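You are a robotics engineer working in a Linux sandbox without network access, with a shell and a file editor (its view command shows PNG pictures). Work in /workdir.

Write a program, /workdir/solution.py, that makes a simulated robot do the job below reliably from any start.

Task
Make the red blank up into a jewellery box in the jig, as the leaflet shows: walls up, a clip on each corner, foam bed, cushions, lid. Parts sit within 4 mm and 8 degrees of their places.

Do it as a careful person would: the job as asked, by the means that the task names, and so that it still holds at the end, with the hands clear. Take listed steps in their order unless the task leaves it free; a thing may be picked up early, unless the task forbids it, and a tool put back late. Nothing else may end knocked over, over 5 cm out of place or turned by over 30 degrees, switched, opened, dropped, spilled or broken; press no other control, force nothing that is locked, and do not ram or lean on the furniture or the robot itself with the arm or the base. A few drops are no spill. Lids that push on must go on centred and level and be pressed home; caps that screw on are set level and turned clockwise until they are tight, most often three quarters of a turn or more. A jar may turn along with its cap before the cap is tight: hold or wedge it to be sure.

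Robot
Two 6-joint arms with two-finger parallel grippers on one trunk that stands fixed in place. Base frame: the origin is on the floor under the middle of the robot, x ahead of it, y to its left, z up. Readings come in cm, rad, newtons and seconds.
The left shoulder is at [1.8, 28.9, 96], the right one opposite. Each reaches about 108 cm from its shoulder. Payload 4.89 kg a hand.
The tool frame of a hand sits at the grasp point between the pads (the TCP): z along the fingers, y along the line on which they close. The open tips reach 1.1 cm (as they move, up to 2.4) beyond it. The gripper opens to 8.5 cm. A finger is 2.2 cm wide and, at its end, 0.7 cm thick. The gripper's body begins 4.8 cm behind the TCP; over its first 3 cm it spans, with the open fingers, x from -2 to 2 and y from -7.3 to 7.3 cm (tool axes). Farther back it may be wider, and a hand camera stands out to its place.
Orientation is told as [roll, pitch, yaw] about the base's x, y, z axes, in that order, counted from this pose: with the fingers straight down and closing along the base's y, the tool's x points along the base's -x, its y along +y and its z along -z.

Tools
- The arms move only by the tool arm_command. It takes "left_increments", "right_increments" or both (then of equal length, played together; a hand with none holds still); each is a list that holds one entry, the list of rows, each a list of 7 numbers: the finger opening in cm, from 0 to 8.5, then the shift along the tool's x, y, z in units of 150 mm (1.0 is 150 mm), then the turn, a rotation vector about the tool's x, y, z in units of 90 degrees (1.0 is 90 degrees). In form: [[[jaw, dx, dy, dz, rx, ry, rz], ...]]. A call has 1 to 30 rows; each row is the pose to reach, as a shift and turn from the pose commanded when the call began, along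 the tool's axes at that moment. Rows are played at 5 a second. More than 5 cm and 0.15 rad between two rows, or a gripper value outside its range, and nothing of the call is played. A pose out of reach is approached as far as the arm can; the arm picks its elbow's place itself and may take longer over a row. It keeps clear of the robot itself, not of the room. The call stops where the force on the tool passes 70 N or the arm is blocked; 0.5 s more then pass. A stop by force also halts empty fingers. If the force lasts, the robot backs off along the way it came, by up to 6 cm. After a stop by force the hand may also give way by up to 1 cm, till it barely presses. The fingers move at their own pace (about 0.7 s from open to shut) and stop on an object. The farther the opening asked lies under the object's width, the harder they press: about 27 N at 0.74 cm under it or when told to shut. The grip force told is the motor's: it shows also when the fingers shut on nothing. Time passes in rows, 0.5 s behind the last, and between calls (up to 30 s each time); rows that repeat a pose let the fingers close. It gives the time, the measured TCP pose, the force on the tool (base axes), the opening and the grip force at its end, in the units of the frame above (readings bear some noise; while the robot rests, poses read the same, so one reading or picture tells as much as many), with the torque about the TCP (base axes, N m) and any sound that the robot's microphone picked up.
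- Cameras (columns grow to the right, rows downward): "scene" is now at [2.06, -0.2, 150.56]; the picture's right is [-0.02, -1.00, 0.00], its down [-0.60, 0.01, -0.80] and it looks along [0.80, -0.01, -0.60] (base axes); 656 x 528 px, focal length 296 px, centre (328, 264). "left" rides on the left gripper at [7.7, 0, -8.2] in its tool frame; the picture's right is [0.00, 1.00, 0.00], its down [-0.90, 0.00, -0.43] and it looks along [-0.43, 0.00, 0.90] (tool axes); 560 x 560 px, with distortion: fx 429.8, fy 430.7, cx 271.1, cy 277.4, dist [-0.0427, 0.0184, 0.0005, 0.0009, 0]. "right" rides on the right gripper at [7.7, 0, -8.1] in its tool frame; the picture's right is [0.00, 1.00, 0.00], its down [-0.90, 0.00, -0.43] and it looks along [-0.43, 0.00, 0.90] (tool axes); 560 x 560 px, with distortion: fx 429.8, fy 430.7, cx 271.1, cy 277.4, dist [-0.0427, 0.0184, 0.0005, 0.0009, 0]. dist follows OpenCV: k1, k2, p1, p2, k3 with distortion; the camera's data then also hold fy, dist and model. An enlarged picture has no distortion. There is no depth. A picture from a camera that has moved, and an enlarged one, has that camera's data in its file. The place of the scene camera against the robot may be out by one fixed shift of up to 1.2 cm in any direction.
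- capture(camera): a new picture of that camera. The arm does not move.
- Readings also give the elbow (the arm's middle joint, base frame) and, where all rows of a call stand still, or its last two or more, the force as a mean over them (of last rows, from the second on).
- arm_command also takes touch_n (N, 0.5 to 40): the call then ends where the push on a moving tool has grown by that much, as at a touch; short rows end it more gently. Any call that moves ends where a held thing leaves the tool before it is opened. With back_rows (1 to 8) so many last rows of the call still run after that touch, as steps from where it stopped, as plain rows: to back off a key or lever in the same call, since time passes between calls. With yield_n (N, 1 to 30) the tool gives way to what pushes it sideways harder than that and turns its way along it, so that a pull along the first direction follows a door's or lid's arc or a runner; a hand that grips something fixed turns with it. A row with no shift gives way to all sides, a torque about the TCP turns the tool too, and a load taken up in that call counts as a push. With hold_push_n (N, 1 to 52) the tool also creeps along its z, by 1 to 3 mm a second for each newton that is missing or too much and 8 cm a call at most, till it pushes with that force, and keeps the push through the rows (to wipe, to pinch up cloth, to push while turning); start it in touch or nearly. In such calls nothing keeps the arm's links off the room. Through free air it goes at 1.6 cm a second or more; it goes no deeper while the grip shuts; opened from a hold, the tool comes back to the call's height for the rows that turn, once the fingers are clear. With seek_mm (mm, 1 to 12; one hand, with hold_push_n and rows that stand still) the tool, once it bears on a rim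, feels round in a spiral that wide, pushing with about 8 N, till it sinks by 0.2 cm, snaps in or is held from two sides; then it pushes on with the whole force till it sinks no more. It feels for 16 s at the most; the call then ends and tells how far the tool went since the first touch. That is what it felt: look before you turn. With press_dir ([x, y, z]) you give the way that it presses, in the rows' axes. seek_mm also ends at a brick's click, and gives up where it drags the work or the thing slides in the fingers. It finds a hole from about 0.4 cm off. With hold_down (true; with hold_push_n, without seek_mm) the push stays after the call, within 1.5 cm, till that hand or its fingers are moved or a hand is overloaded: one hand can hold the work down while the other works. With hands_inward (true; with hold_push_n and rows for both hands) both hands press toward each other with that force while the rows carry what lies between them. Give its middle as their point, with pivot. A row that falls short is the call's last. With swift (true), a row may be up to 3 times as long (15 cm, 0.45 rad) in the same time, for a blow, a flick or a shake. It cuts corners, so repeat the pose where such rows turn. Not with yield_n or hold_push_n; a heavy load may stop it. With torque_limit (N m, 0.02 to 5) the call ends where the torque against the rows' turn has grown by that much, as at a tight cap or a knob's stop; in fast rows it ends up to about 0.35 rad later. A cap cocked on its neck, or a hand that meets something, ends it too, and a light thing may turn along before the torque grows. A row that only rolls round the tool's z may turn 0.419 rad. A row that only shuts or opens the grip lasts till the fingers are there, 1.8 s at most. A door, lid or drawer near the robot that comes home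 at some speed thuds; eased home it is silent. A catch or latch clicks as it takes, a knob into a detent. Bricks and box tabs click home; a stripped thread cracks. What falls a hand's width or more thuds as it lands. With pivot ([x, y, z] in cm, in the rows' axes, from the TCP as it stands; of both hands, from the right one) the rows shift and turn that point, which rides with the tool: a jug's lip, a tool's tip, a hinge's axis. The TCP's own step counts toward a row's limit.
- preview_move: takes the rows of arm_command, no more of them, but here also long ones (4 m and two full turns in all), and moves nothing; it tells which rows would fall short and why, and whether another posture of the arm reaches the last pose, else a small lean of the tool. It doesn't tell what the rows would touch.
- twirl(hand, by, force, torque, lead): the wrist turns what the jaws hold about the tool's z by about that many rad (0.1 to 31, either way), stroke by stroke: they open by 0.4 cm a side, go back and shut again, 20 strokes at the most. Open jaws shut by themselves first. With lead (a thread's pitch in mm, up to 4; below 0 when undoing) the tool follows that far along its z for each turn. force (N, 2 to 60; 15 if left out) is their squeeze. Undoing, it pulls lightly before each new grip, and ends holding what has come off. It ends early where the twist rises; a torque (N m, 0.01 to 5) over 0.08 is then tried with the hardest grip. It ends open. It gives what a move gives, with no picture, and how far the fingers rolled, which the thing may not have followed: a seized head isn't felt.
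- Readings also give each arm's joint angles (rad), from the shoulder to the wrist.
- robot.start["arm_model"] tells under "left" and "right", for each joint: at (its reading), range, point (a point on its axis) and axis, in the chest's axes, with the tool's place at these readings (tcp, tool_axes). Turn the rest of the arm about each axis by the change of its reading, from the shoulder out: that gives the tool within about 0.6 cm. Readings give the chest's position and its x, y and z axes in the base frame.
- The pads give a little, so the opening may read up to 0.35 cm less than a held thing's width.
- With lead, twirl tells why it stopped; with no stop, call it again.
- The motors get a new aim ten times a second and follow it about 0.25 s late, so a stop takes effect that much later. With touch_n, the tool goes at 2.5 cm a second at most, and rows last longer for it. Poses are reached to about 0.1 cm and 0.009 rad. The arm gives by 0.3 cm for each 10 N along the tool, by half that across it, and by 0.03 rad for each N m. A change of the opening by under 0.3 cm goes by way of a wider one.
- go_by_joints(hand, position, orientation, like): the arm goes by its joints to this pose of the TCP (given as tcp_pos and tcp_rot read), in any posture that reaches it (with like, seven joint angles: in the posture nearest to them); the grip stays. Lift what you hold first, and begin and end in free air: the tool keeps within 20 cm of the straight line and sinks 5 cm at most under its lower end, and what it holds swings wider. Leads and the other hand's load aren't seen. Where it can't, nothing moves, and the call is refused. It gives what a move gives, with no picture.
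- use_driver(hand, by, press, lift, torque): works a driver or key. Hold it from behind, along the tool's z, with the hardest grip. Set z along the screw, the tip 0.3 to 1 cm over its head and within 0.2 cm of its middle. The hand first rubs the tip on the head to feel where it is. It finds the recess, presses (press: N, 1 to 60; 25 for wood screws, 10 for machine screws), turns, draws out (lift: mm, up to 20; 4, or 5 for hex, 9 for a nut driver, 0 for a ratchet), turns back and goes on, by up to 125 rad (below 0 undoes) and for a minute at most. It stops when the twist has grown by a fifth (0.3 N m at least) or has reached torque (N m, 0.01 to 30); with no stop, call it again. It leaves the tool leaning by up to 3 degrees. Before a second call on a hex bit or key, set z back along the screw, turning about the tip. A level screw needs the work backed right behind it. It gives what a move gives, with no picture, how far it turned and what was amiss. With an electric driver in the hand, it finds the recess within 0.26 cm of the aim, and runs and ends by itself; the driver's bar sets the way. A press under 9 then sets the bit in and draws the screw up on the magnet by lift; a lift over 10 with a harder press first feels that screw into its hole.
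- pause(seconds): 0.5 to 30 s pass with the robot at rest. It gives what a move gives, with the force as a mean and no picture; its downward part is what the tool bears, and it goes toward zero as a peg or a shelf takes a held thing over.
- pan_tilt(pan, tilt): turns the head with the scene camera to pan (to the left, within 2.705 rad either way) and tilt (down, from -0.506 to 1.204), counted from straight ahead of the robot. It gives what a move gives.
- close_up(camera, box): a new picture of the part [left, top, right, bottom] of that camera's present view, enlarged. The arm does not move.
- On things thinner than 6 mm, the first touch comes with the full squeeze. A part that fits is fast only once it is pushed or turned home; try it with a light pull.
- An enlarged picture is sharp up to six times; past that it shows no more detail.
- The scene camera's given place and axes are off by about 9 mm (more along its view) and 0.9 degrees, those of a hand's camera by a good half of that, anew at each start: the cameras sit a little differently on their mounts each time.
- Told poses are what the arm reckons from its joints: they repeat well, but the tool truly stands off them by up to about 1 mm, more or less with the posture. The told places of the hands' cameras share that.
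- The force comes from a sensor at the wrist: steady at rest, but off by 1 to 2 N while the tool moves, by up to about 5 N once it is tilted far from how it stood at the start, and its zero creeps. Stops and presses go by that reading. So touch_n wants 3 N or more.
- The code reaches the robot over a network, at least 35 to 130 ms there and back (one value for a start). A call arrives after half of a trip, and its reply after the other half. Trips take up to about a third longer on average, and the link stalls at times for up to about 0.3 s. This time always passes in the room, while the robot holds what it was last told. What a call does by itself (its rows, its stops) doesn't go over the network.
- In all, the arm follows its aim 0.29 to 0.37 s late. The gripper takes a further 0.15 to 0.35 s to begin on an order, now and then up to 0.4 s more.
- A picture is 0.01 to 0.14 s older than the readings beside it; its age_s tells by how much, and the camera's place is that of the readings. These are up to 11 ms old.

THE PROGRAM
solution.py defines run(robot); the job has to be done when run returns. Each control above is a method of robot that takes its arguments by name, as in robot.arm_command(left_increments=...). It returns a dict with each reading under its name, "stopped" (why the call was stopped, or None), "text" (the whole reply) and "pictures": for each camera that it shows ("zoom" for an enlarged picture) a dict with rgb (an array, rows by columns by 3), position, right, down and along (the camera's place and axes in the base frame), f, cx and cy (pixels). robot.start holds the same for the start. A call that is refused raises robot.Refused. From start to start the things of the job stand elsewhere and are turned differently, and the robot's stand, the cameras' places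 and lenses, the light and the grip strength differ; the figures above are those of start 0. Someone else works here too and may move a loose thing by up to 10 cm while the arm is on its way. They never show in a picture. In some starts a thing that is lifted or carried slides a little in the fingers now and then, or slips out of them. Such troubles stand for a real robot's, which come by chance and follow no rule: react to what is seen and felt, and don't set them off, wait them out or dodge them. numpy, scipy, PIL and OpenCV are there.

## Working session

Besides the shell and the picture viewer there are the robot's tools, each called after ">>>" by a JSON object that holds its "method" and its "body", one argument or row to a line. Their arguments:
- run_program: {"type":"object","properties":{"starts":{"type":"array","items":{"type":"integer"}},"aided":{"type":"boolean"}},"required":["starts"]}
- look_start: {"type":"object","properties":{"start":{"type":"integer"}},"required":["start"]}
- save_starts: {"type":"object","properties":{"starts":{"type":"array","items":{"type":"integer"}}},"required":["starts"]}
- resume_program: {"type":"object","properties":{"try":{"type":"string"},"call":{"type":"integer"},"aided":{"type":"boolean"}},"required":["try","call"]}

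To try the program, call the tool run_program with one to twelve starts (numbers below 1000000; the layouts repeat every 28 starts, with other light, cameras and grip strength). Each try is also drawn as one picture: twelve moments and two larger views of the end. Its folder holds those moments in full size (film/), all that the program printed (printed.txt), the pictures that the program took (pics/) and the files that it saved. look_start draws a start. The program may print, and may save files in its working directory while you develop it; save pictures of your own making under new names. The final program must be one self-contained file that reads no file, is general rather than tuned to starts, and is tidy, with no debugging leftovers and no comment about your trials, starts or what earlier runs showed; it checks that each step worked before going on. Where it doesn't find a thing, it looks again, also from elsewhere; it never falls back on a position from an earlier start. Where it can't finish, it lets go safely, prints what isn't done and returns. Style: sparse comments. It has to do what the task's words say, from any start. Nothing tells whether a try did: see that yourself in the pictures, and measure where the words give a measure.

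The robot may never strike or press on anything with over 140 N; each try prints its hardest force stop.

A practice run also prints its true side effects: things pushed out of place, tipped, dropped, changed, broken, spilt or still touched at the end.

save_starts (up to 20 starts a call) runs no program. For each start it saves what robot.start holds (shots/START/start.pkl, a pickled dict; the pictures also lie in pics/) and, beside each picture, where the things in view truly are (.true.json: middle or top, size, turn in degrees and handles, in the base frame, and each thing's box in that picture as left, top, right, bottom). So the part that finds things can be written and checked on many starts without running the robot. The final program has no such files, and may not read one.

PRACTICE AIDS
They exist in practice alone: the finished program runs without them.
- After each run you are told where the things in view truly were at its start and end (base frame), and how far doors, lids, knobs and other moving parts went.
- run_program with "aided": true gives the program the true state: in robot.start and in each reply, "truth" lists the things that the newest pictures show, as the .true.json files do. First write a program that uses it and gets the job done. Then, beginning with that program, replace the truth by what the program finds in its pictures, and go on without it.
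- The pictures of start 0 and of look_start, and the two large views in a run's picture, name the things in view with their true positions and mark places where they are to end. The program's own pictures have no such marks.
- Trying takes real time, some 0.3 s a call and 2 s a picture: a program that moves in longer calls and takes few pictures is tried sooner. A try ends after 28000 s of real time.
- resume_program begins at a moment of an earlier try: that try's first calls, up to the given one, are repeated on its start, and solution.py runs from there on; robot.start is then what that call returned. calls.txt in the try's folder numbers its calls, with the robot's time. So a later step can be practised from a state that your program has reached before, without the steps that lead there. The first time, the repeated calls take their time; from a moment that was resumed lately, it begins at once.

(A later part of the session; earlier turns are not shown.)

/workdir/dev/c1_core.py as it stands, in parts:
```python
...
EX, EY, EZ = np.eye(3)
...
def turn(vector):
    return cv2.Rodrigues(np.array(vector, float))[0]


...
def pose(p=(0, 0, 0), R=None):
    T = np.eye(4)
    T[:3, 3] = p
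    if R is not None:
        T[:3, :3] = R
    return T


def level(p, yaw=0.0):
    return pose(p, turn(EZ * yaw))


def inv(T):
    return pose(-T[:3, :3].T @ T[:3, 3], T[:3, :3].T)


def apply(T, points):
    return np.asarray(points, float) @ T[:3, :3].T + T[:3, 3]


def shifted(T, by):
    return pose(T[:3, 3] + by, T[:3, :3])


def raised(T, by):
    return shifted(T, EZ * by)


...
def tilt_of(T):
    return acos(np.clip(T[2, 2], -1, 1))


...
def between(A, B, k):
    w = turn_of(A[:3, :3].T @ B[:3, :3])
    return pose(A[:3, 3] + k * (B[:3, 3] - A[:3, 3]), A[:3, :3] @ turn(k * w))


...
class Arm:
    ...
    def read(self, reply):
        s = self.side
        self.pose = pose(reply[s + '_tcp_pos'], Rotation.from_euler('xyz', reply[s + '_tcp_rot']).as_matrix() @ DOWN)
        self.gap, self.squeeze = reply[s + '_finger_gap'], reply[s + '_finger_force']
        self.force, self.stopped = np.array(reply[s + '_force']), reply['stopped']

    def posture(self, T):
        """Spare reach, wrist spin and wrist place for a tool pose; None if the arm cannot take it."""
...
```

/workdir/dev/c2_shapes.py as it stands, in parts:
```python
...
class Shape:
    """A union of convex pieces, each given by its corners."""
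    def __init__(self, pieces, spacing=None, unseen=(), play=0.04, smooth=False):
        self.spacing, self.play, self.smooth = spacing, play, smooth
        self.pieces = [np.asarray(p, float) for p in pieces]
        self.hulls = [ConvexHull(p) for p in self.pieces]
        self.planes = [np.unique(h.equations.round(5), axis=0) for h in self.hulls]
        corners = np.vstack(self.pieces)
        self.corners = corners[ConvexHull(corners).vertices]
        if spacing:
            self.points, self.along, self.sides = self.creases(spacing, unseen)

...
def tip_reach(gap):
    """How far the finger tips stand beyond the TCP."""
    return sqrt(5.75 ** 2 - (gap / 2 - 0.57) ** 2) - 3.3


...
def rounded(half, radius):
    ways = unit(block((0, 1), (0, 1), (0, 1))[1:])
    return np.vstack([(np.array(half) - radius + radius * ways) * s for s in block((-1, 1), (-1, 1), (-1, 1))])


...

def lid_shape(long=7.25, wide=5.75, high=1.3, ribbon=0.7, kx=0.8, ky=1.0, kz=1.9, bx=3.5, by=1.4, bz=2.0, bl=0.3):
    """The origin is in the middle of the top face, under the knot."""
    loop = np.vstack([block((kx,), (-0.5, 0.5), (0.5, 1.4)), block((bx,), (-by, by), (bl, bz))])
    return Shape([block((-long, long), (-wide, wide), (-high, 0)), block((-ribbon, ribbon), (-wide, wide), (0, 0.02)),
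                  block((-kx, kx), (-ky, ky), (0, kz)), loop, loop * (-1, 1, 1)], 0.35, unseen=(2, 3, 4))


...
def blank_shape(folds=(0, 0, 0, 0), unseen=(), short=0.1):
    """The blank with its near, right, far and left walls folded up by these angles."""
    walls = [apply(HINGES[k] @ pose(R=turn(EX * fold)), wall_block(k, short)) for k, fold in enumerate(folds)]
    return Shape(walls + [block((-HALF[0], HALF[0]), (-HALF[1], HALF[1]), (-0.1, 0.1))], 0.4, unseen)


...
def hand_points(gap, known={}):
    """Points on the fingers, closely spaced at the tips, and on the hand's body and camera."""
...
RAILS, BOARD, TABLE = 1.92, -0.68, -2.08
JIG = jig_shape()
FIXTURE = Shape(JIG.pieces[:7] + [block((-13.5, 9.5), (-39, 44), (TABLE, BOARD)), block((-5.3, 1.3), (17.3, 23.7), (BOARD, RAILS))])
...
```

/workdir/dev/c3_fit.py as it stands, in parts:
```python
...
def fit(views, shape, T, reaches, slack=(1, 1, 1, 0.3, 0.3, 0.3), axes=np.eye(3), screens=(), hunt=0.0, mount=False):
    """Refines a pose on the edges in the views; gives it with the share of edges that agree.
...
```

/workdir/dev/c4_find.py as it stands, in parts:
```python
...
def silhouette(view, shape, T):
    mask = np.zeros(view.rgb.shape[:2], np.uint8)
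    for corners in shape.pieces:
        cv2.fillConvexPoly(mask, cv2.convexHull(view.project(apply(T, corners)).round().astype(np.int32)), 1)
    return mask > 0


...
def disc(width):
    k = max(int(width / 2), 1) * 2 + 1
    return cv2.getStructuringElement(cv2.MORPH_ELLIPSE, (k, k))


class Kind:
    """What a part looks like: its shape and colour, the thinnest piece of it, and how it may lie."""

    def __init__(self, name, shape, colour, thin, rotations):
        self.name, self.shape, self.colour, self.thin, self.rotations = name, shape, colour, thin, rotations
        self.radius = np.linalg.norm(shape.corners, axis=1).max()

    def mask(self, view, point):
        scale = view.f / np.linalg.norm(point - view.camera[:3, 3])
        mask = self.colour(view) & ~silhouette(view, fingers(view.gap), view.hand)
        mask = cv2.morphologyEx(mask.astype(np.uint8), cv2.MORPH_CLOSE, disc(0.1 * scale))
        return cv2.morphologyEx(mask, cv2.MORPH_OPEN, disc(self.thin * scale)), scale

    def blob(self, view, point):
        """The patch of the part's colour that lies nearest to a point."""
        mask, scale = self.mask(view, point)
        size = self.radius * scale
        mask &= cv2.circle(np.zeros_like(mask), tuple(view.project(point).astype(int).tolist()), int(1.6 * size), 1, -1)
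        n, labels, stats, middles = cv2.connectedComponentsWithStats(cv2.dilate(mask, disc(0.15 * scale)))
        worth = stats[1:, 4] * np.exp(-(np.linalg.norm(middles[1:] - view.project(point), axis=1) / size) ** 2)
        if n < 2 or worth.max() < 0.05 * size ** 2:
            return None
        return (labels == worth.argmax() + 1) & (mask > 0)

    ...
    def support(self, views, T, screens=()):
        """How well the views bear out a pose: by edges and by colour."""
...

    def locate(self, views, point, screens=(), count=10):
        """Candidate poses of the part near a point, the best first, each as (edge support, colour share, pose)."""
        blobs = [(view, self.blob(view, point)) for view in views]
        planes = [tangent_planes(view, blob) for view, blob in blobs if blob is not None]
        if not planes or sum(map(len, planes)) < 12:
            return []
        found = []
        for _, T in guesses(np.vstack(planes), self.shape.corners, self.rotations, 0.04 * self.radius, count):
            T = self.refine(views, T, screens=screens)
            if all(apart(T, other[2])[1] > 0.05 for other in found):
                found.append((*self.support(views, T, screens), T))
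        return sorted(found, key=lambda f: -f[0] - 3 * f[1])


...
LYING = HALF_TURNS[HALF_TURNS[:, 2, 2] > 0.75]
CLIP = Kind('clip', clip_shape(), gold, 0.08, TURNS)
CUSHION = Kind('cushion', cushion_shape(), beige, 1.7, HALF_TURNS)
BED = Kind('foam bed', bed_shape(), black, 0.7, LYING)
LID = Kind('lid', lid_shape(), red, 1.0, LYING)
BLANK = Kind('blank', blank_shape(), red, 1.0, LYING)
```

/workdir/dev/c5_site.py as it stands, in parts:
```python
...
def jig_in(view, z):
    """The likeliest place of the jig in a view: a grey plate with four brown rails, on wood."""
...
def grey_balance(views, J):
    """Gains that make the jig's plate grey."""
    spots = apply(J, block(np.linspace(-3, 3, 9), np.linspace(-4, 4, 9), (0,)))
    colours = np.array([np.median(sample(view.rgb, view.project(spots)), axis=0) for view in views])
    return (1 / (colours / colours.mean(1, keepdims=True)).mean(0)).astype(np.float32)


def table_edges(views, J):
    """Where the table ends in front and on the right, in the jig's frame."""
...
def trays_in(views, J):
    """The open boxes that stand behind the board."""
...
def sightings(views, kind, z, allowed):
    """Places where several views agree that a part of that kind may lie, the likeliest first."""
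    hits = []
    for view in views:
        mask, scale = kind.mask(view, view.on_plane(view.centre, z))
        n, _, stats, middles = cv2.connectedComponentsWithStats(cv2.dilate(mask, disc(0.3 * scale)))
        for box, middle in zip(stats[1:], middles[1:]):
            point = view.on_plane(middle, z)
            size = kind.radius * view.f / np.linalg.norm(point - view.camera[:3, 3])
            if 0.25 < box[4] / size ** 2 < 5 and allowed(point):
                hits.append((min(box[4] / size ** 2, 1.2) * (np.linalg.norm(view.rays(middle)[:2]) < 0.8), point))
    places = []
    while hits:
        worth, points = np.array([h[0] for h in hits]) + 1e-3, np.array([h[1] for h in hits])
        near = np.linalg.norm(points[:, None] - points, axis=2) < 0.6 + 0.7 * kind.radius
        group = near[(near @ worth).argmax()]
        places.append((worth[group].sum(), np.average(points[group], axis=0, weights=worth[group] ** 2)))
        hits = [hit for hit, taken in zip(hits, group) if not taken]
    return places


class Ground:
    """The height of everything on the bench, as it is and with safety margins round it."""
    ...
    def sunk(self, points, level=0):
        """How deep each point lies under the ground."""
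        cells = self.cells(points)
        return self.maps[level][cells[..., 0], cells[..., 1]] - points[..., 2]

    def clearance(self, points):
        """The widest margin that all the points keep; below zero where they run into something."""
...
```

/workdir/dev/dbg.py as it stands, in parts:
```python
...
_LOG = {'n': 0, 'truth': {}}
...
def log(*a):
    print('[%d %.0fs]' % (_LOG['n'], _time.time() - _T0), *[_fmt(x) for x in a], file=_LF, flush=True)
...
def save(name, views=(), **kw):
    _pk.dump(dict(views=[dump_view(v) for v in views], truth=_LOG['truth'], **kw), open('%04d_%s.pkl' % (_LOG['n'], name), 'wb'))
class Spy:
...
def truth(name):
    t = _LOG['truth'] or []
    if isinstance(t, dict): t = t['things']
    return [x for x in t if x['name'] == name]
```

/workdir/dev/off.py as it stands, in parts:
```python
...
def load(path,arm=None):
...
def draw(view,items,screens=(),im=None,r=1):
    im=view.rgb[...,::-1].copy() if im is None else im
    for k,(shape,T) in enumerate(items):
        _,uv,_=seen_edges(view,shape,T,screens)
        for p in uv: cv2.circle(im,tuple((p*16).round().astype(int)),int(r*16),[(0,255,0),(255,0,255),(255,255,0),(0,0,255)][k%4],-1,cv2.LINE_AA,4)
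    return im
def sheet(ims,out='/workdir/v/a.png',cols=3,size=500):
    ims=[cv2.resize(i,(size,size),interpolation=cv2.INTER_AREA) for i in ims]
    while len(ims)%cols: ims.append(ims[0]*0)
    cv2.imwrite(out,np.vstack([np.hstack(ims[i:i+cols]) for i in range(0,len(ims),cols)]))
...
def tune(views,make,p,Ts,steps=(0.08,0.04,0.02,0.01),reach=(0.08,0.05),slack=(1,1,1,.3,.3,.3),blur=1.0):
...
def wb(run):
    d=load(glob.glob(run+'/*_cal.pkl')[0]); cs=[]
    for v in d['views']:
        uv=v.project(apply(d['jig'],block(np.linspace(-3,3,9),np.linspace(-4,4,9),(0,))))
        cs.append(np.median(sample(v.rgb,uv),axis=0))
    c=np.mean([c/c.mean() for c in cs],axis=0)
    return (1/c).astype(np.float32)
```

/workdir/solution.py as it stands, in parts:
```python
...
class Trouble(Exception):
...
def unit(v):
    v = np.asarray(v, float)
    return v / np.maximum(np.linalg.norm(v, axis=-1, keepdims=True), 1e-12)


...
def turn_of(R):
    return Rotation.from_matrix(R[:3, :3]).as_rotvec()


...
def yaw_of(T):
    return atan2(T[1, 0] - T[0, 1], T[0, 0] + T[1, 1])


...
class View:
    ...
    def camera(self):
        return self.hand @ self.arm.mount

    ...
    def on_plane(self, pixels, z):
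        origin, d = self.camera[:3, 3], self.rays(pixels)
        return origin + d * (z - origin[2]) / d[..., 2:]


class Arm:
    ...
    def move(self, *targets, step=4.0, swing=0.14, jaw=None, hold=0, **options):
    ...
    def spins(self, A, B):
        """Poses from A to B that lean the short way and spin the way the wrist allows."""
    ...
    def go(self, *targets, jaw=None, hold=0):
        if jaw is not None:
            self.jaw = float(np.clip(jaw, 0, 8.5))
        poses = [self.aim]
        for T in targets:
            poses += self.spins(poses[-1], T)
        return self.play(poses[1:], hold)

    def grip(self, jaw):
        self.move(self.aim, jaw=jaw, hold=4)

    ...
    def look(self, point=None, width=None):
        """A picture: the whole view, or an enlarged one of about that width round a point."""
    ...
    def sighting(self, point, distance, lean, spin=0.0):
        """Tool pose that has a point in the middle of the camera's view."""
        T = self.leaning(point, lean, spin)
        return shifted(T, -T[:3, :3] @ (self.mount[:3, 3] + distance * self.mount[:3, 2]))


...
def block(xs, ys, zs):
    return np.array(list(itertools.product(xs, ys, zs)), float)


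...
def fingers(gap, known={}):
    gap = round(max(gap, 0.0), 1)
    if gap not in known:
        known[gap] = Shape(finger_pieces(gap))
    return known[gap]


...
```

View /workdir/v/a.png

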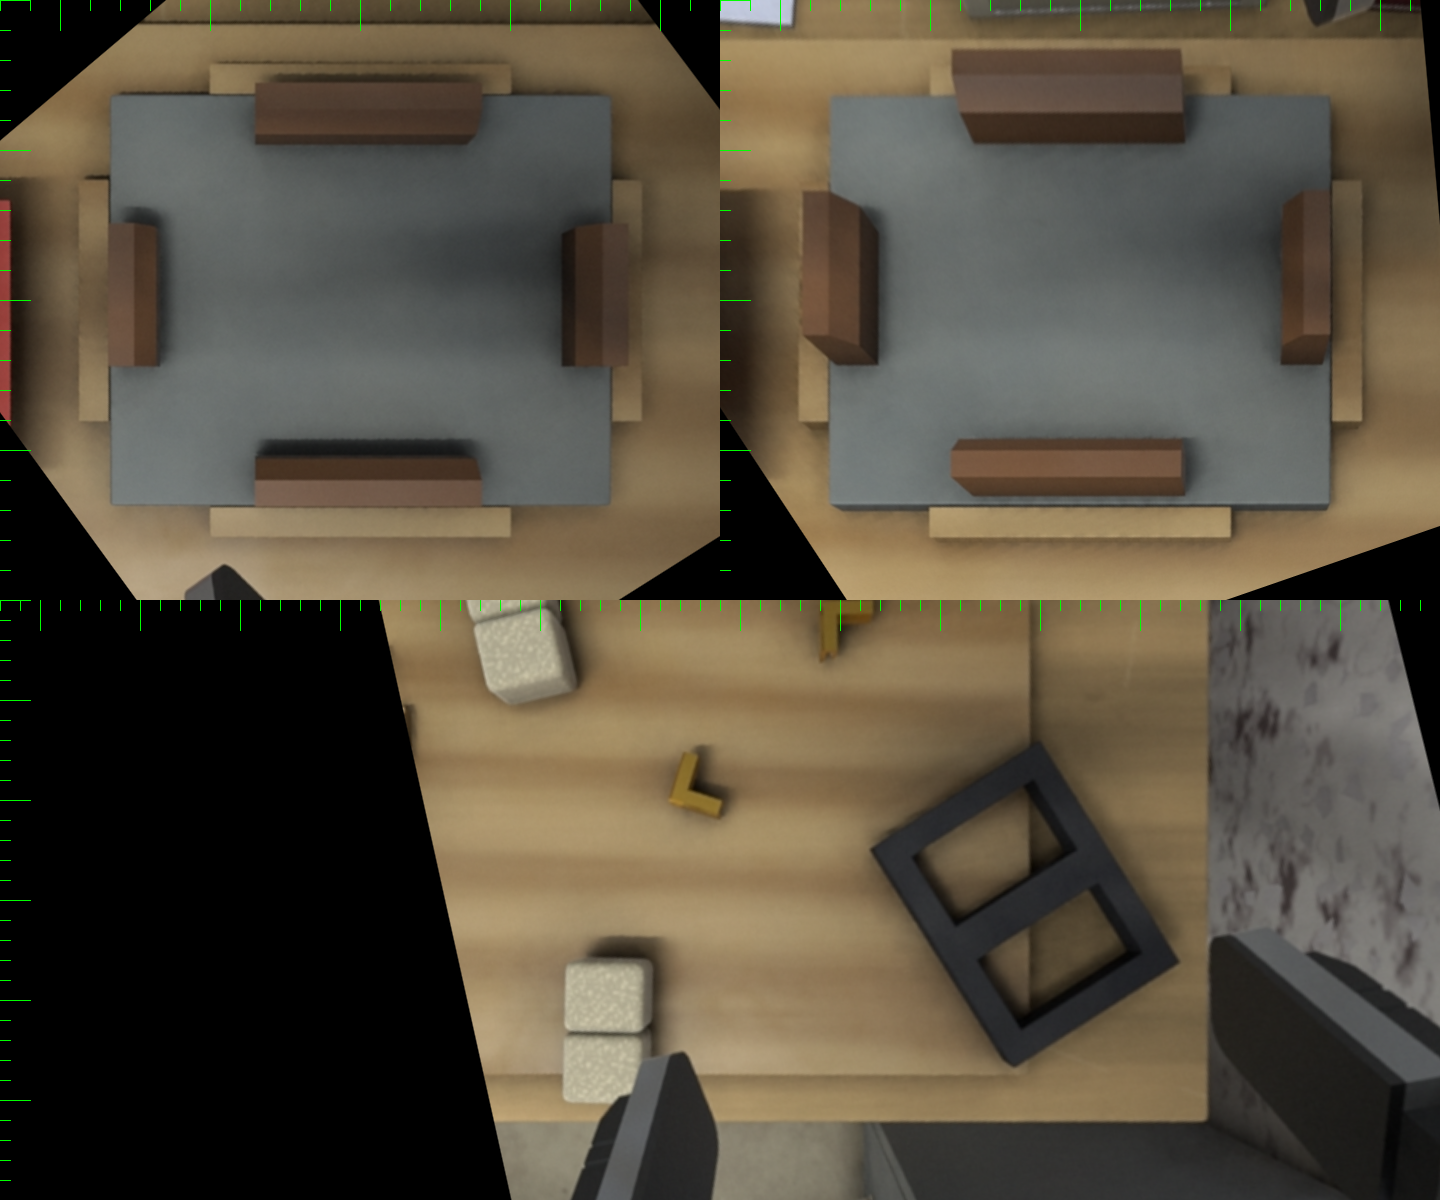

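```bash
cd /workdir/dev; python - <<'E'
s=open('c2_shapes.py').read()
s=s.replace("""        corners = np.vstack(self.pieces)
""","""        corners = np.vstack([p for k, p in enumerate(self.pieces) if k not in unseen])
""")
open('c2_shapes.py','w').write(s)
E
cat > t15.py <<'E'
exec(open('off.py').read())
LT={};views=[];Ts=[];bv=[];bT=[]
for run in sorted(glob.glob('../runs/010_start*')):
    l=load(glob.glob(run+'/*_lid.pkl')[0]); q=np.array(l['thing']['centre']); vs=l['views']; arm=vs[0].arm; arm.balance=wb(run)
    res=LID.locate(vs,q); e,c,L=res[0]
    L,a=fit(vs,LID.shape,L,[0.4,0.4,0.3,0.2,0.15,0.1],slack=(2,2,2,0.2,0.2,0.2),hunt=1.5,mount=True)
    print(run[8:],'%.2f'%a,'lid e %.1f c %.2f'%(e,c),'%.1f %.2f'%LID.support(vs,L),L[:3,3]-q,'%.0f'%np.degrees(tilt_of(L)),l['thing']['tilt'])
    if abs(np.degrees(tilt_of(L))-l['thing']['tilt'])<3: views+=l['views']; Ts+=[L]*3
    d=load(glob.glob(run+'/*_lcal.pkl')[0]); vs=d['views']; p=np.array(d['thing']['centre'])
    T,a=fit(vs,BLANK.shape,level(p+(.05,.05,.05)),[0.5,0.5,0.4,0.3,0.3,0.2,0.15,0.1,0.1],slack=(2,2,2,0.003,0.003,0.1),hunt=1.5,mount=True); print('     blank %.2f'%a, (inv(vs[0].arm.mount)@arm.mount)[:3,3])
    if a>0.9: bv+=vs; bT+=[T]*5
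p,Ts=tune(views,lid_shape,dict(long=7.25, wide=5.75, high=1.3, ribbon=0.7),Ts,steps=(0.1,0.05,0.02),reach=(0.2,0.1),slack=(.3,.3,.3,.03,.03,.03))
tune(bv,lambda short: blank_shape(short=short),dict(short=0.1),bT,steps=(0.05,0.02),reach=(0.1,),slack=(.05,.05,.05,.003,.003,.003))
LS=lid_shape(**p); LS=Shape(LS.pieces,0.2)
sheet([draw(v,[(LS,T)])[100:-100,100:-100] for v,T in list(zip(views,Ts))[:6]],cols=3,size=600)
E
python t15.py
```

```text
010_start0 1.00 lid e 1.1 c 0.78 6.5 0.79 [ 0.18  -0.05  -0.968] 0 0
     blank 0.93 [ 0.191 -0.314  0.582]
010_start1 0.99 lid e -0.7 c 0.72 6.2 0.80 [ 0.184 -0.025 -1.157] 0 0
     blank 0.89 [ 0.146 -0.432  0.777]
010_start12 0.92 lid e -0.5 c 0.77 6.0 0.79 [ 0.176 -0.013 -1.157] 0 0
     blank 0.94 [ 0.019 -0.354  0.841]
010_start16 0.31 lid e -0.8 c 0.73 -0.0 0.70 [ 1.248 -0.67  -5.401] 43 8
     blank 0.63 [-1.539 -0.963  0.885]
010_start19 0.31 lid e -0.8 c 0.72 -0.2 0.68 [ 0.279  0.655 -3.065] 26 6
     blank 0.95 [-0.688 -0.743 -0.716]
010_start21 0.30 lid e -0.9 c 0.73 -0.2 0.70 [ 1.337 -0.422 -3.87 ] 39 0
     blank 0.94 [ 0.209  0.163 -0.222]
010_start27 0.40 lid e 0.1 c 0.72 0.8 0.71 [-0.205  0.032 -6.778] 20 8
     blank 0.62 [-0.406 -1.237 -0.293]
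010_start4 0.33 lid e -1.2 c 0.71 0.0 0.69 [-0.173  0.288 -2.409] 29 7
     blank 0.95 [ 0.119 -0.089  0.417]
010_start5 0.31 lid e -1.5 c 0.71 -0.1 0.70 [-0.305  0.515 -2.831] 33 0
     blank 0.92 [ 1.265 -0.361  0.368]
010_start8 0.25 lid e -1.2 c 0.70 -0.8 0.72 [-0.595 -0.263 -4.014] 33 9
     blank 0.93 [0.193 0.145 0.863]
0.1 0.71619934 {'long': 7.25, 'wide': 5.75, 'high': 1.4, 'ribbon': 0.7}
0.05 0.73127383 {'long': 7.25, 'wide': 5.75, 'high': 1.45, 'ribbon': 0.75}
0.02 0.7432853 {'long': 7.25, 'wide': 5.75, 'high': 1.47, 'ribbon': 0.73}
0.05 0.57838273 {'short': 0.15}
0.02 0.58115417 {'short': 0.15}
```

View /workdir/v/a.png

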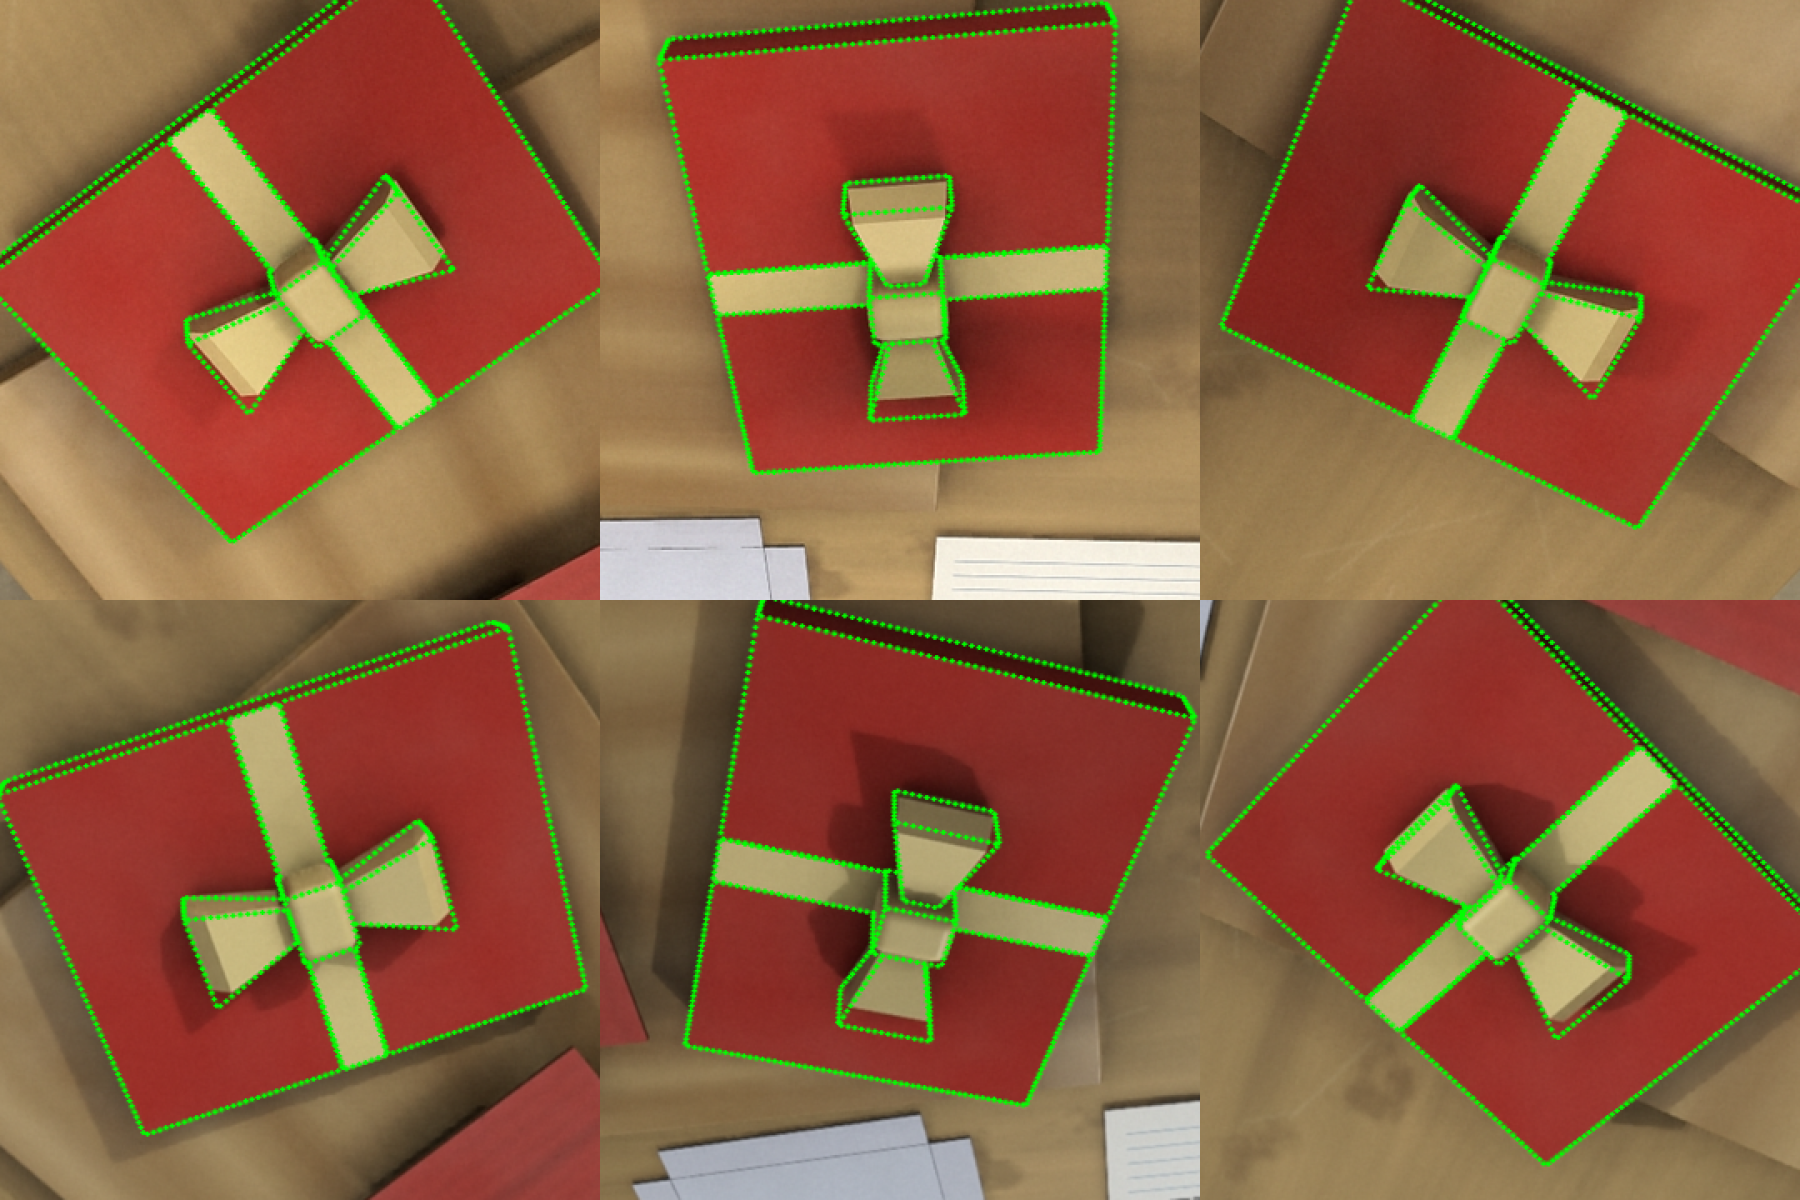

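```bash
cd /workdir/dev; python - <<'E'
s=open('c2_shapes.py').read()
s=s.replace("high=1.3, ribbon=0.7, kx=0.8, ky=1.0, kz=1.9, bx=3.5, by=1.4, bz=2.0, bl=0.3","high=1.5, ribbon=0.74, kx=0.8, ky=1.0, kz=2.0, bx=3.6, by=1.4, bz=1.7, bl=0.2").replace("short=0.1)","short=0.15)")
open('c2_shapes.py','w').write(s)
s=open('c4_find.py').read()
s=s.replace("""    def __init__(self, name, shape, colour, thin, rotations):
        self.name, self.shape, self.colour, self.thin, self.rotations = name, shape, colour, thin, rotations
""","""    def __init__(self, name, shape, colour, thin, rotations, bridge=0.15):
        self.name, self.shape, self.colour, self.rotations = name, shape, colour, rotations
        self.thin, self.bridge = thin, bridge
        self.skin = shape.skin(0.4)
""").replace("disc(0.15 * scale)","disc(self.bridge * scale)").replace("red, 1.0, LYING)\nBLANK","red, 1.0, LYING, 1.8)\nBLANK")
open('c4_find.py','w').write(s)
s=open('c5_site.py').read()
s=s.replace("disc(0.3 * scale)","disc(max(kind.bridge, 0.3) * scale)")
open('c5_site.py','w').write(s)
E
cat > c6_grasp.py <<'E'


# ---------------------------------------------------------------- grasps

class Grasp:
    """A tool pose in a part's frame, with the width it holds and what it costs to rely on it."""

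    def __init__(self, axes, tip, width, cost, play, fits=True):
        self.tool = pose(tip - axes[:, 2] * tip_reach(width), axes)
        self.width, self.opening, self.cost, self.fits = width, width + 2 * play, cost, fits


def grasps_across(shape, y, middle, width, depths, sides, least, spacing):
    """Tool axes, tip place and pad area of the grips that close along y on two faces of a shape."""
    skin = shape.skin(spacing)
    skin = skin[shape.depth(skin) > -0.01] - middle
    across = skin @ y
    faces = [skin[abs(across - s * width / 2) < 0.06] for s in (1, -1)]
    beside = skin[(abs(across) > width / 2 + 0.08) & (abs(across) < width / 2 + 1.5)]
    for angle in np.radians(np.arange(0, 360, 15)):
        z = turn(y * angle) @ np.roll(y, 1)
        x = np.cross(y, z)
        flat = np.column_stack([x, z])
        patches, others = [(face @ flat).astype(np.float32) for face in faces], beside @ flat
        for side, depth in itertools.product(sides, depths):
            tip = min(p[:, 1].min() for p in patches) + depth
            held = [p[(abs(p[:, 0] - side) < 1.1) & (p[:, 1] < tip) & (p[:, 1] > tip - 3.5)] for p in patches]
            if min(map(len, held)) < 3 or np.any((abs(others[:, 0] - side) < 1.25) & (others[:, 1] < tip + 0.15)):
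                continue
            area = cv2.intersectConvexConvex(*map(cv2.convexHull, held))[0]
            if area > least:
                for s in (1, -1):
                    yield np.column_stack([s * x, s * y, z]), middle + side * x + tip * z, area


def clip_grasps():
    found, depths, sides = [], (0.6, 0.95, 1.3, 1.7), np.arange(-1.6, 1.7, 0.27)
    for y, middle, width, cost in [(EY, -0.84 * EY, 0.72, 0), (EX, -0.84 * EX, 0.72, 0), (EZ, 0 * EZ, 1.6, 0.6),
                                   (EX, 0 * EX, 2.4, 0.4), (EY, 0 * EY, 2.4, 0.4)]:
        for axes, tip, area in grasps_across(CLIP.shape, y, middle, width, depths, sides, 0.3, 0.08):
            found.append(Grasp(axes, tip, width, cost + 1 / area, 0.4, fits=width < 1 and area > 0.8))
    return found


def cushion_grasps():
    found, solid = [], Shape([rounded((1.8, 3.15, 1.35), 0.2)])
    for y, width, cost in [(EX, 3.6, 0), (EZ, 2.7, 0), (EY, 6.3, 0.5)]:
        for axes, tip, area in grasps_across(solid, y, 0 * y, width, (0.9, 1.4, 2.0, 2.6), np.arange(-2.1, 2.2, 0.7), 0.9, 0.15):
            off = np.linalg.norm(tip - axes[:, 2] * (tip @ axes[:, 2]))
            found.append(Grasp(axes, tip, width, cost + 1.5 / area + 0.3 * off, 0.45))
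    return found


def handle_grasps(y, top, width, depth, play):
    """Grips from above on a bar that runs through a part's middle."""
    found = []
    for lean, s in itertools.product(np.radians(np.arange(-35, 36, 5)), (1, -1)):
        z = turn(y * lean) @ -EZ
        tip = EZ * (top - depth + 1.1 * abs(sin(lean)))
        found.append(Grasp(np.column_stack([s * np.cross(y, z), s * y, z]), tip, width, abs(lean), play))
    return found


def cramped(clearance):
    return 10 - 30 * clearance if clearance < 0 else float(np.interp(clearance, Ground.MARGINS, (6, 2.5, 0.9, 0.3, 0.1, 0)))


def strain(arm, tool, grasp, ground):
    """What speaks against the hand opening and closing at a pose; infinite where it can't."""
    back = shifted(tool, -6 * tool[:3, 2])
    postures = [arm.posture(T) for T in (tool, raised(tool, 7), back)]
    if not all(postures):
        return np.inf
    wide = hand_points(grasp.opening)
    points = [apply(tool, wide), apply(tool, hand_points(grasp.width)), apply(between(tool, back, 0.5), wide[::3]), apply(back, wide[::3])]
    return (cramped(ground.clearance(np.vstack(points))) + 2 / min(p[0] for p in postures) ** 2
            + 4 * max(max(abs(p[1]) for p in postures) - 2.7, 0))


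def plan(arm, T, grasps, targets, ground):
    """The cheapest grasp to take a part from pose T to one of the targets, given as (cost, pose, is its final place)."""
    tools = np.array([g.tool for g in grasps])

    def leaning(P):
        tilt = np.arccos(np.clip(-tools[:, :3, 2] @ P[2, :3], -1, 1))
        return np.where(tilt < 1.1, (tilt / 0.7) ** 2, np.inf)

    unfit = np.array([0 if g.fits else np.inf for g in grasps])
    picking = leaning(T) + [g.cost for g in grasps]
    placing = np.array([cost + leaning(P) + (unfit if final else 0) for cost, P, final in targets])
    best = (np.inf, None, None)
    for i in np.argsort(picking + placing.min(0)):
        if picking[i] + placing[:, i].min() >= best[0]:
            break
        so_far = picking[i] + strain(arm, T @ tools[i], grasps[i], ground)
        for k in np.argsort(placing[:, i]):
            if so_far + placing[k, i] + 0.2 >= best[0]:
                break
            cost = so_far + placing[k, i] + strain(arm, targets[k][1] @ tools[i], grasps[i], ground)
            if cost < best[0]:
                best = cost, grasps[i], targets[k]
    return best
E
cat > t16.py <<'E'
exec(open('off.py').read())
t0=time.time(); CG=clip_grasps(); print(len(CG),time.time()-t0,{w:sum(g.width==w for g in CG) for w in (.72,1.6,2.4)},sum(g.fits for g in CG))
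t0=time.time(); UG=cushion_grasps(); print(len(UG),time.time()-t0, len(hand_points(1.5)))
E
python t16.py; python t15.py | grep -v blank
```

```text
3350 0.5516941547393799 {0.72: 1076, 1.6: 510, 2.4: 1764} 416
2516 0.28394579887390137 4111
010_start0 1.00 lid e 1.1 c 0.79 7.2 0.79 [ 0.178 -0.047 -0.983] 0 0
010_start1 1.00 lid e -0.8 c 0.70 7.1 0.79 [ 0.131 -0.02  -0.745] 0 0
010_start12 1.00 lid e 3.0 c 0.79 7.0 0.79 [ 0.14  -0.015 -0.975] 0 0
010_start16 1.00 lid e 2.3 c 0.79 6.7 0.80 [ 0.243  0.018 -2.17 ] 8 8
010_start19 0.99 lid e -0.1 c 0.76 6.6 0.80 [-0.107  0.011  0.602] 6 6
010_start21 1.00 lid e 2.2 c 0.80 7.2 0.79 [-0.132 -0.035  0.663] 0 0
010_start27 0.98 lid e 2.5 c 0.76 7.0 0.79 [ 0.119 -0.062 -1.23 ] 8 8
010_start4 1.00 lid e 2.1 c 0.78 6.9 0.79 [-0.039 -0.037 -0.191] 7 7
010_start5 0.95 lid e 0.8 c 0.73 6.8 0.80 [ 0.033 -0.01  -0.359] 0 0
010_start8 0.99 lid e 0.9 c 0.72 6.6 0.80 [ 0.075 -0.013 -0.678] 9 9
0.1 0.73206645 {'long': 7.25, 'wide': 5.75, 'high': 1.5, 'ribbon': 0.7}
0.05 0.7395986 {'long': 7.25, 'wide': 5.75, 'high': 1.5, 'ribbon': 0.75}
0.02 0.7526148 {'long': 7.25, 'wide': 5.75, 'high': 1.5, 'ribbon': 0.73}
0.05 0.58564794 {'short': 0.15}
0.02 0.58741915 {'short': 0.15}
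```

```bash
cd /workdir/dev; cat > c7_bench.py <<'E'


# ---------------------------------------------------------------- looking and handling

class Part:
    def __init__(self, kind, T):
        self.kind, self.pose, self.fitted = kind, T, False


class Bench:
    """The two arms and what they know of the bench."""

    def __init__(self, robot):
        self.left, self.right = Arm(robot, 'left'), Arm(robot, 'right')
        self.J, self.fixed, self.parts = None, [], []
        self.front = self.end = -np.inf

    def at(self, x, y, z=0.0):
        return apply(self.J, (x, y, z))

    def ground(self, without=None):
        return Ground(self.J, self.fixed + [(p.kind.shape, p.pose) for p in self.parts if p is not without])

    def on_table(self, point):
        x, y, _ = apply(inv(self.J), point)
        return self.front < x < 27 and self.end < y < 62

    def travel(self, arm, target, ground, load=np.zeros((0, 3)), jaw=None, hold=2):
        """Goes to a pose, no higher over the things on the way than it has to."""
        route = [arm.aim] + arm.spins(arm.aim, target)
        points = np.vstack([hand_points(arm.jaw)[::4], hand_points(arm.jaw if jaw is None else jaw)[::4], load])
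        steps = [between(A, B, k) for A, B in zip(route, route[1:]) for k in (0, 0.33, 0.67)] + [target]
        lifts = [(T[2, 3], ground.sunk(apply(T, points), -1).max() + 0.6) for T in steps]
        height = max((z + lift for z, lift in lifts if lift > 0), default=0)
        high = [raised(T, max(height - T[2, 3], 0)) for T in route]
        if high[0][2, 3] > route[0][2, 3]:
            high.insert(0, high[0])
        if high[-1][2, 3] > target[2, 3]:
            high += [high[-1], target]
        return arm.move(*high, step=4.7, swing=0.145, jaw=jaw, hold=hold)

    def sight(self, arm, point, distance, ground, lean, spin):
        """The reachable and clear pose nearest to the wanted one that looks at a point."""
        for extra, more in itertools.product((0, 4, 9), (0, 0.1, 0.2, 0.3, 0.45, 0.6)):
            T = arm.sighting(point, distance + extra, lean + more, spin)
            posture = arm.posture(T)
            if posture and posture[0] > 2 and (not ground or ground.sunk(apply(T, hand_points(8.5)[::4]), -1).max() < -0.7):
                return T

    def viewpoints(self, arm, point, kind, ground, count):
        """Poses that show a part well and from different sides."""
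        options = []
        marks = point + block((-0.4, 0.4), (-0.4, 0.4), (0.2,)) * kind.radius
        for lean, spin in itertools.product((0.05, 0.3, 0.55), np.linspace(-2.7, 2.7, 9)):
            T = self.sight(arm, point, 20 + 0.9 * kind.radius, ground, lean, spin)
            if T is not None:
                way = unit((T @ arm.mount)[:3, 3] - point)
                blocked = (ground.sunk(marks[:, None] + np.arange(1, 10, 0.15)[:, None] * way) > 0).any(1).mean()
                options.append((way[2] - blocked, way, spin, T))
        chosen = []
        while options and len(chosen) < count:
            worth = [w + 2 * min([0.6] + [np.linalg.norm(way - other[1]) for other in chosen]) for w, way, _, _ in options]
            chosen.append(options.pop(int(np.argmax(worth))))
        chosen.sort(key=lambda option: option[2])
        now = arm.posture(arm.aim)
        return [option[3] for option in (chosen[::-1] if now and now[1] > 0 else chosen)]

    def shoot(self, arm, poses, ground, point=None, width=None):
        views = []
        for T in poses:
            if T is not None:
                self.travel(arm, T, ground, jaw=8.5) if ground else arm.go(T, jaw=8.5, hold=2)
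                views.append(arm.look(point, width))
        return views

    def views_of(self, arm, kind, point, part=None, count=3):
        poses = self.viewpoints(arm, point, kind, self.ground(part), count)
        ground = self.ground()
        return self.shoot(arm, poses, ground, point, 2.4 * kind.radius + 3.5)

    def inspect(self, arm, kind, point, part=None):
        """The pose of a part of that kind near a point, or None."""
        views = self.views_of(arm, kind, point, part)
        found = kind.locate(views, point, self.on_table)
        log('inspect', kind.name, point - self.J[:3, 3], [(f[0], f[1], round(np.degrees(tilt_of(f[2])))) for f in found[:2]], found and err(kind, found[0][2]))
        save('inspect', views, kind=kind.name, point=point, J=self.J, balance=arm.balance, edges=(self.front, self.end))
        if found and kind.accepts(*found[0][:2]):
            return found[0][2]

    def calibration_views(self, arm, point, distance, ground, width):
        plan_ = [(0.3, -1.6, 0), (0.15, 0, 0), (0.55, 0, 3), (0.3, 1.6, 0), (0.45, 2.8, 0)]
        poses = [self.sight(arm, point, distance + extra, ground, lean, spin) for lean, spin, extra in plan_]
        return self.shoot(arm, poses, ground, point, width)

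    def find_jig(self):
        """Finds the jig, and with it corrects the right camera's mount and colours."""
        arm = self.right
        for x, y in [(80, -10), (80, -32), (78, 10), (62, -12), (92, -15)]:
            views = self.shoot(arm, [self.sight(arm, np.array([x, y, 75.0]), 50, None, 0.45, -2.8)], None)
            match, J = jig_in(views[0], 75.0) if views else (0, None)
            if match < 0.55:
                continue
            views = self.calibration_views(arm, J[:3, 3], 27, None, 24)
            for hunt in (2.5, 1.0):
                J, agree = fit(views, JIG, J, [0.4, 0.3, 0.3, 0.2, 0.15, 0.1, 0.1], (3, 3, 3, 0.001, 0.001, 0.2), hunt=hunt, mount=True)
            log('jig', match, agree, J[:3, 3], yaw_of(J))
            if agree > 0.6:
                self.J = level(J[:3, 3], yaw_of(J))
                arm.balance = grey_balance(views, J)
                behind = Shape([block((29, 45), (-70, 70), (TABLE, 24))])
                self.fixed = [(FIXTURE, self.J), (behind, self.J)]
                return
            arm.mount = arm.told_mount
        raise Trouble('the jig was not found')

    def overlook(self, arm, places, distance=34):
        """Wide views from straight above places in the jig's frame."""
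        ground = self.ground()
        return self.shoot(arm, [self.sight(arm, self.at(x, y), distance, ground, 0.45, 2.8) for x, y in places], ground)

    def gather(self, arm, views, kind, count, z=0.0):
        """Up to that many parts of a kind that the views hint at, besides the known ones."""
        found = []
        for worth, point in sightings(views, kind, self.J[2, 3] + z, self.on_table)[:count + 5]:
            known = [p.pose[:3, 3] for p in self.parts if p.kind is kind]
            if len(found) == count or any(np.linalg.norm((point - q)[:2]) < 0.8 * kind.radius for q in known):
                continue
            T = self.inspect(arm, kind, point)
            if T is not None and all(np.linalg.norm(T[:3, 3] - q) > 0.5 * kind.radius for q in known):
                found.append(Part(kind, T))
                self.parts.append(found[-1])
        return found

    def survey(self):
        views = self.overlook(self.right, [(-4, 17), (-5, 4), (13, 10), (15, -5), (13, -18), (15, -31), (6, -42), (-5, -32), (-5, -15)])
        self.front, self.end = table_edges(views, self.J)
        self.fixed += trays_in(views, self.J)
        save('survey', views, J=self.J, balance=self.right.balance)
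        for kind, count in [(BED, 1), (CUSHION, 2), (CLIP, 4)]:
            self.gather(self.right, views, kind, count)
        self.gather(self.right, views, BLANK, 1, RAILS)
E
python - <<'E'
s=open('c4_find.py').read()
s=s.replace("def locate(self, views, point, screens=(), count=10):","def locate(self, views, point, allowed=None, screens=(), count=10):")
s=s.replace('''    def mask(self, view, point):
        scale = view.f / np.linalg.norm(point - view.camera[:3, 3])
        mask = self.colour(view) & ~silhouette(view, fingers(view.gap), view.hand)
''','''    def accepts(self, edges, colour):
        return edges > 1.2 and colour > 0.5

    def mask(self, view, point, allowed):
        scale = view.f / np.linalg.norm(point - view.camera[:3, 3])
        mask = self.colour(view) & ~silhouette(view, fingers(view.gap), view.hand)
        if allowed and self.colour is not gold:
            pixels = np.dstack(np.meshgrid(*map(np.arange, view.size)))
            mask &= allowed(view.on_plane(pixels, point[2] - 1))
''')
s=s.replace("def blob(self, view, point):","def blob(self, view, point, allowed):").replace("mask, scale = self.mask(view, point)","mask, scale = self.mask(view, point, allowed)").replace("self.blob(view, point))","self.blob(view, point, allowed))")
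open('c4_find.py','w').write(s)
s=open('c5_site.py').read()
s=s.replace("kind.mask(view, view.on_plane(view.centre, z))","kind.mask(view, view.on_plane(view.centre, z), allowed)").replace("< 5 and allowed(point)","< 5 and allowed(point)")
open('c5_site.py','w').write(s)
s=open('c7_bench.py').read()
s=s.replace('''    def on_table(self, point):
        x, y, _ = apply(inv(self.J), point)
        return self.front < x < 27 and self.end < y < 62
''','''    def on_table(self, points):
        q = apply(inv(self.J), points)
        return (q[..., 0] > self.front - 0.5) & (q[..., 0] < 27) & (q[..., 1] > self.end - 0.5) & (q[..., 1] < 62)
''')
open('c7_bench.py','w').write(s)
s=open('dbg.py').read()
s+='''NAMES = {'clip': 'corner clip', 'cushion': 'ring cushion', 'foam bed': 'foam bed', 'lid': 'ribboned lid', 'blank': 'red tray blank'}
def err(kind, T):
    ts = truth(NAMES[kind.name])
    if not ts: return 'no truth'
    t = min(ts, key=lambda t: np.linalg.norm(t['centre'] - T[:3, 3]))
    return 'ERR', np.round(T[:3, 3] - t['centre'], 2), t['tilt'], t['yaw']
def walls():
    return [(t['name'][15:-5], t['now']) for t in _LOG['truth'] or [] if 'red tray blank ' in t['name']], [(t['centre'], t['yaw'], t['tilt']) for t in truth('red tray blank')]
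'''
open('dbg.py','w').write(s)
E
cat > e_1.py <<'E'
def run(robot):
    robot = Spy(robot)
    b = Bench(robot); L, R = b.left, b.right
    L.go(L.leaning([50, 48, 105], 0.2))
    b.find_jig(); b.survey()
    blank = [p for p in b.parts if p.kind is BLANK][0]
    ground = b.ground(blank); J = b.J
    def pinch(B, dy, t):
        z, y = np.array([cos(t), 0, -sin(t)]), np.array([sin(t), 0, cos(t)]) * -np.sign(dy)
        return B @ pose((-5, dy, 0) - z * (0.6 + tip_reach(0.2)), np.column_stack([np.cross(y, z), y, z]))
    B = level(blank.pose[:3, 3], yaw_of(blank.pose)); H = J @ level((0, 0, RAILS + 0.1))
    g = Grasp(np.eye(3), EZ, 0.2, 0, 1.1)
    opts = []
    for dy in (-5.0, 5.0):
        for t1 in np.radians([25, 32, 40]):
            for t2 in np.radians([25, 32, 40, 48]):
                opts.append((strain(R, pinch(B, dy, t1), g, ground) + strain(R, pinch(H, dy, t2), g, ground) + t1 + t2, dy, t1, t2))
    opts.sort(); log(opts[:3]); _, dy, t1, t2 = opts[0]
    robot.verbose = True
    G = pinch(B, dy, t1); pre = shifted(G, -EX * 3.5)
    b.travel(R, pre, b.ground(), jaw=2.4); R.move(G, step=1, hold=2); R.grip(0)
    R.move(pinch(B, dy, t2 + 0.28), swing=0.1, hold=1)
    R.move(raised(pinch(B, dy, t2 + 0.2), 1.2), raised(pinch(B, dy, t2), 1.2), step=1, hold=2)
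    save('held', [R.look()], J=J); log(walls())
    P = pinch(H, dy, t2)
    b.travel(R, raised(P, 1.2), ground, load=apply(inv(G) @ B, BLANK.skin[::9])[:0])
    save('held', [R.look()], J=J); log(walls())
    R.move(raised(P, 0.05), step=0.5, hold=2); R.grip(1.6)
    R.move(shifted(P, -P[:3, 2] * 3), step=1, hold=1)
    blank.pose = H
    K = Kind('blank', blank_shape((t2, 0, 0, 0), unseen=(0,)), red, 1.0, LYING)
    robot.verbose = False
    vs = b.views_of(R, BLANK, H[:3, 3], blank); log(walls()); save('laid', vs, J=J, balance=R.balance)
    T, a = fit(vs, K.shape, H, [0.6, 0.4, 0.3, 0.2, 0.1], (1, 1, 0.3, 0.05, 0.05, 0.1), hunt=1.5); log(a, (inv(J) @ T)[:3, 3], turn_of(T))
    robot.verbose = True
    def tip(p, lean=0.12):
        T = R.leaning(p, lean, 1.57); return shifted(T, -T[:3, 2] * tip_reach(0) + EZ * 0.7 * sin(lean))
    top = T[:3, 3] + EZ * 0.1
    b.travel(R, tip(top + EZ * 1.5), b.ground(), jaw=0)
    R.move(tip(top), step=0.5, hold=3)
    R.move(tip(top - EZ * 0.3), step=0.2, hold=3)
    c = J[:3, 3] + EZ * (top[2] - J[2, 3])
    R.move(tip(c - EZ * 0.3), step=0.15, hold=3)
    for d in (0.6, 0.9, 1.2, 1.5, 1.8, 2.1, 2.4):
        R.move(tip(c - EZ * d), step=0.2, hold=3)
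        if R.force[2] > 30: break
    R.move(tip(c + EZ * 3), step=2)
    robot.verbose = False
    blank.kind = Kind('blank', blank_shape((1.55,) * 4), red, 1.0, LYING); blank.pose = J @ level((0, 0, 0.1))
    vs = b.views_of(R, BLANK, H[:3, 3], blank, 4); log(walls()); save('box', vs, J=J, balance=R.balance)
E
cat > build.sh <<'E'
#!/bin/bash
cd /workdir; cat dev/c[0-9]_*.py dev/dbg.py dev/$1 > solution.py; python -c "import ast;ast.parse(open('solution.py').read())"
E
chmod +x build.sh; ./build.sh e_1.py
```

```text
(no output)
```

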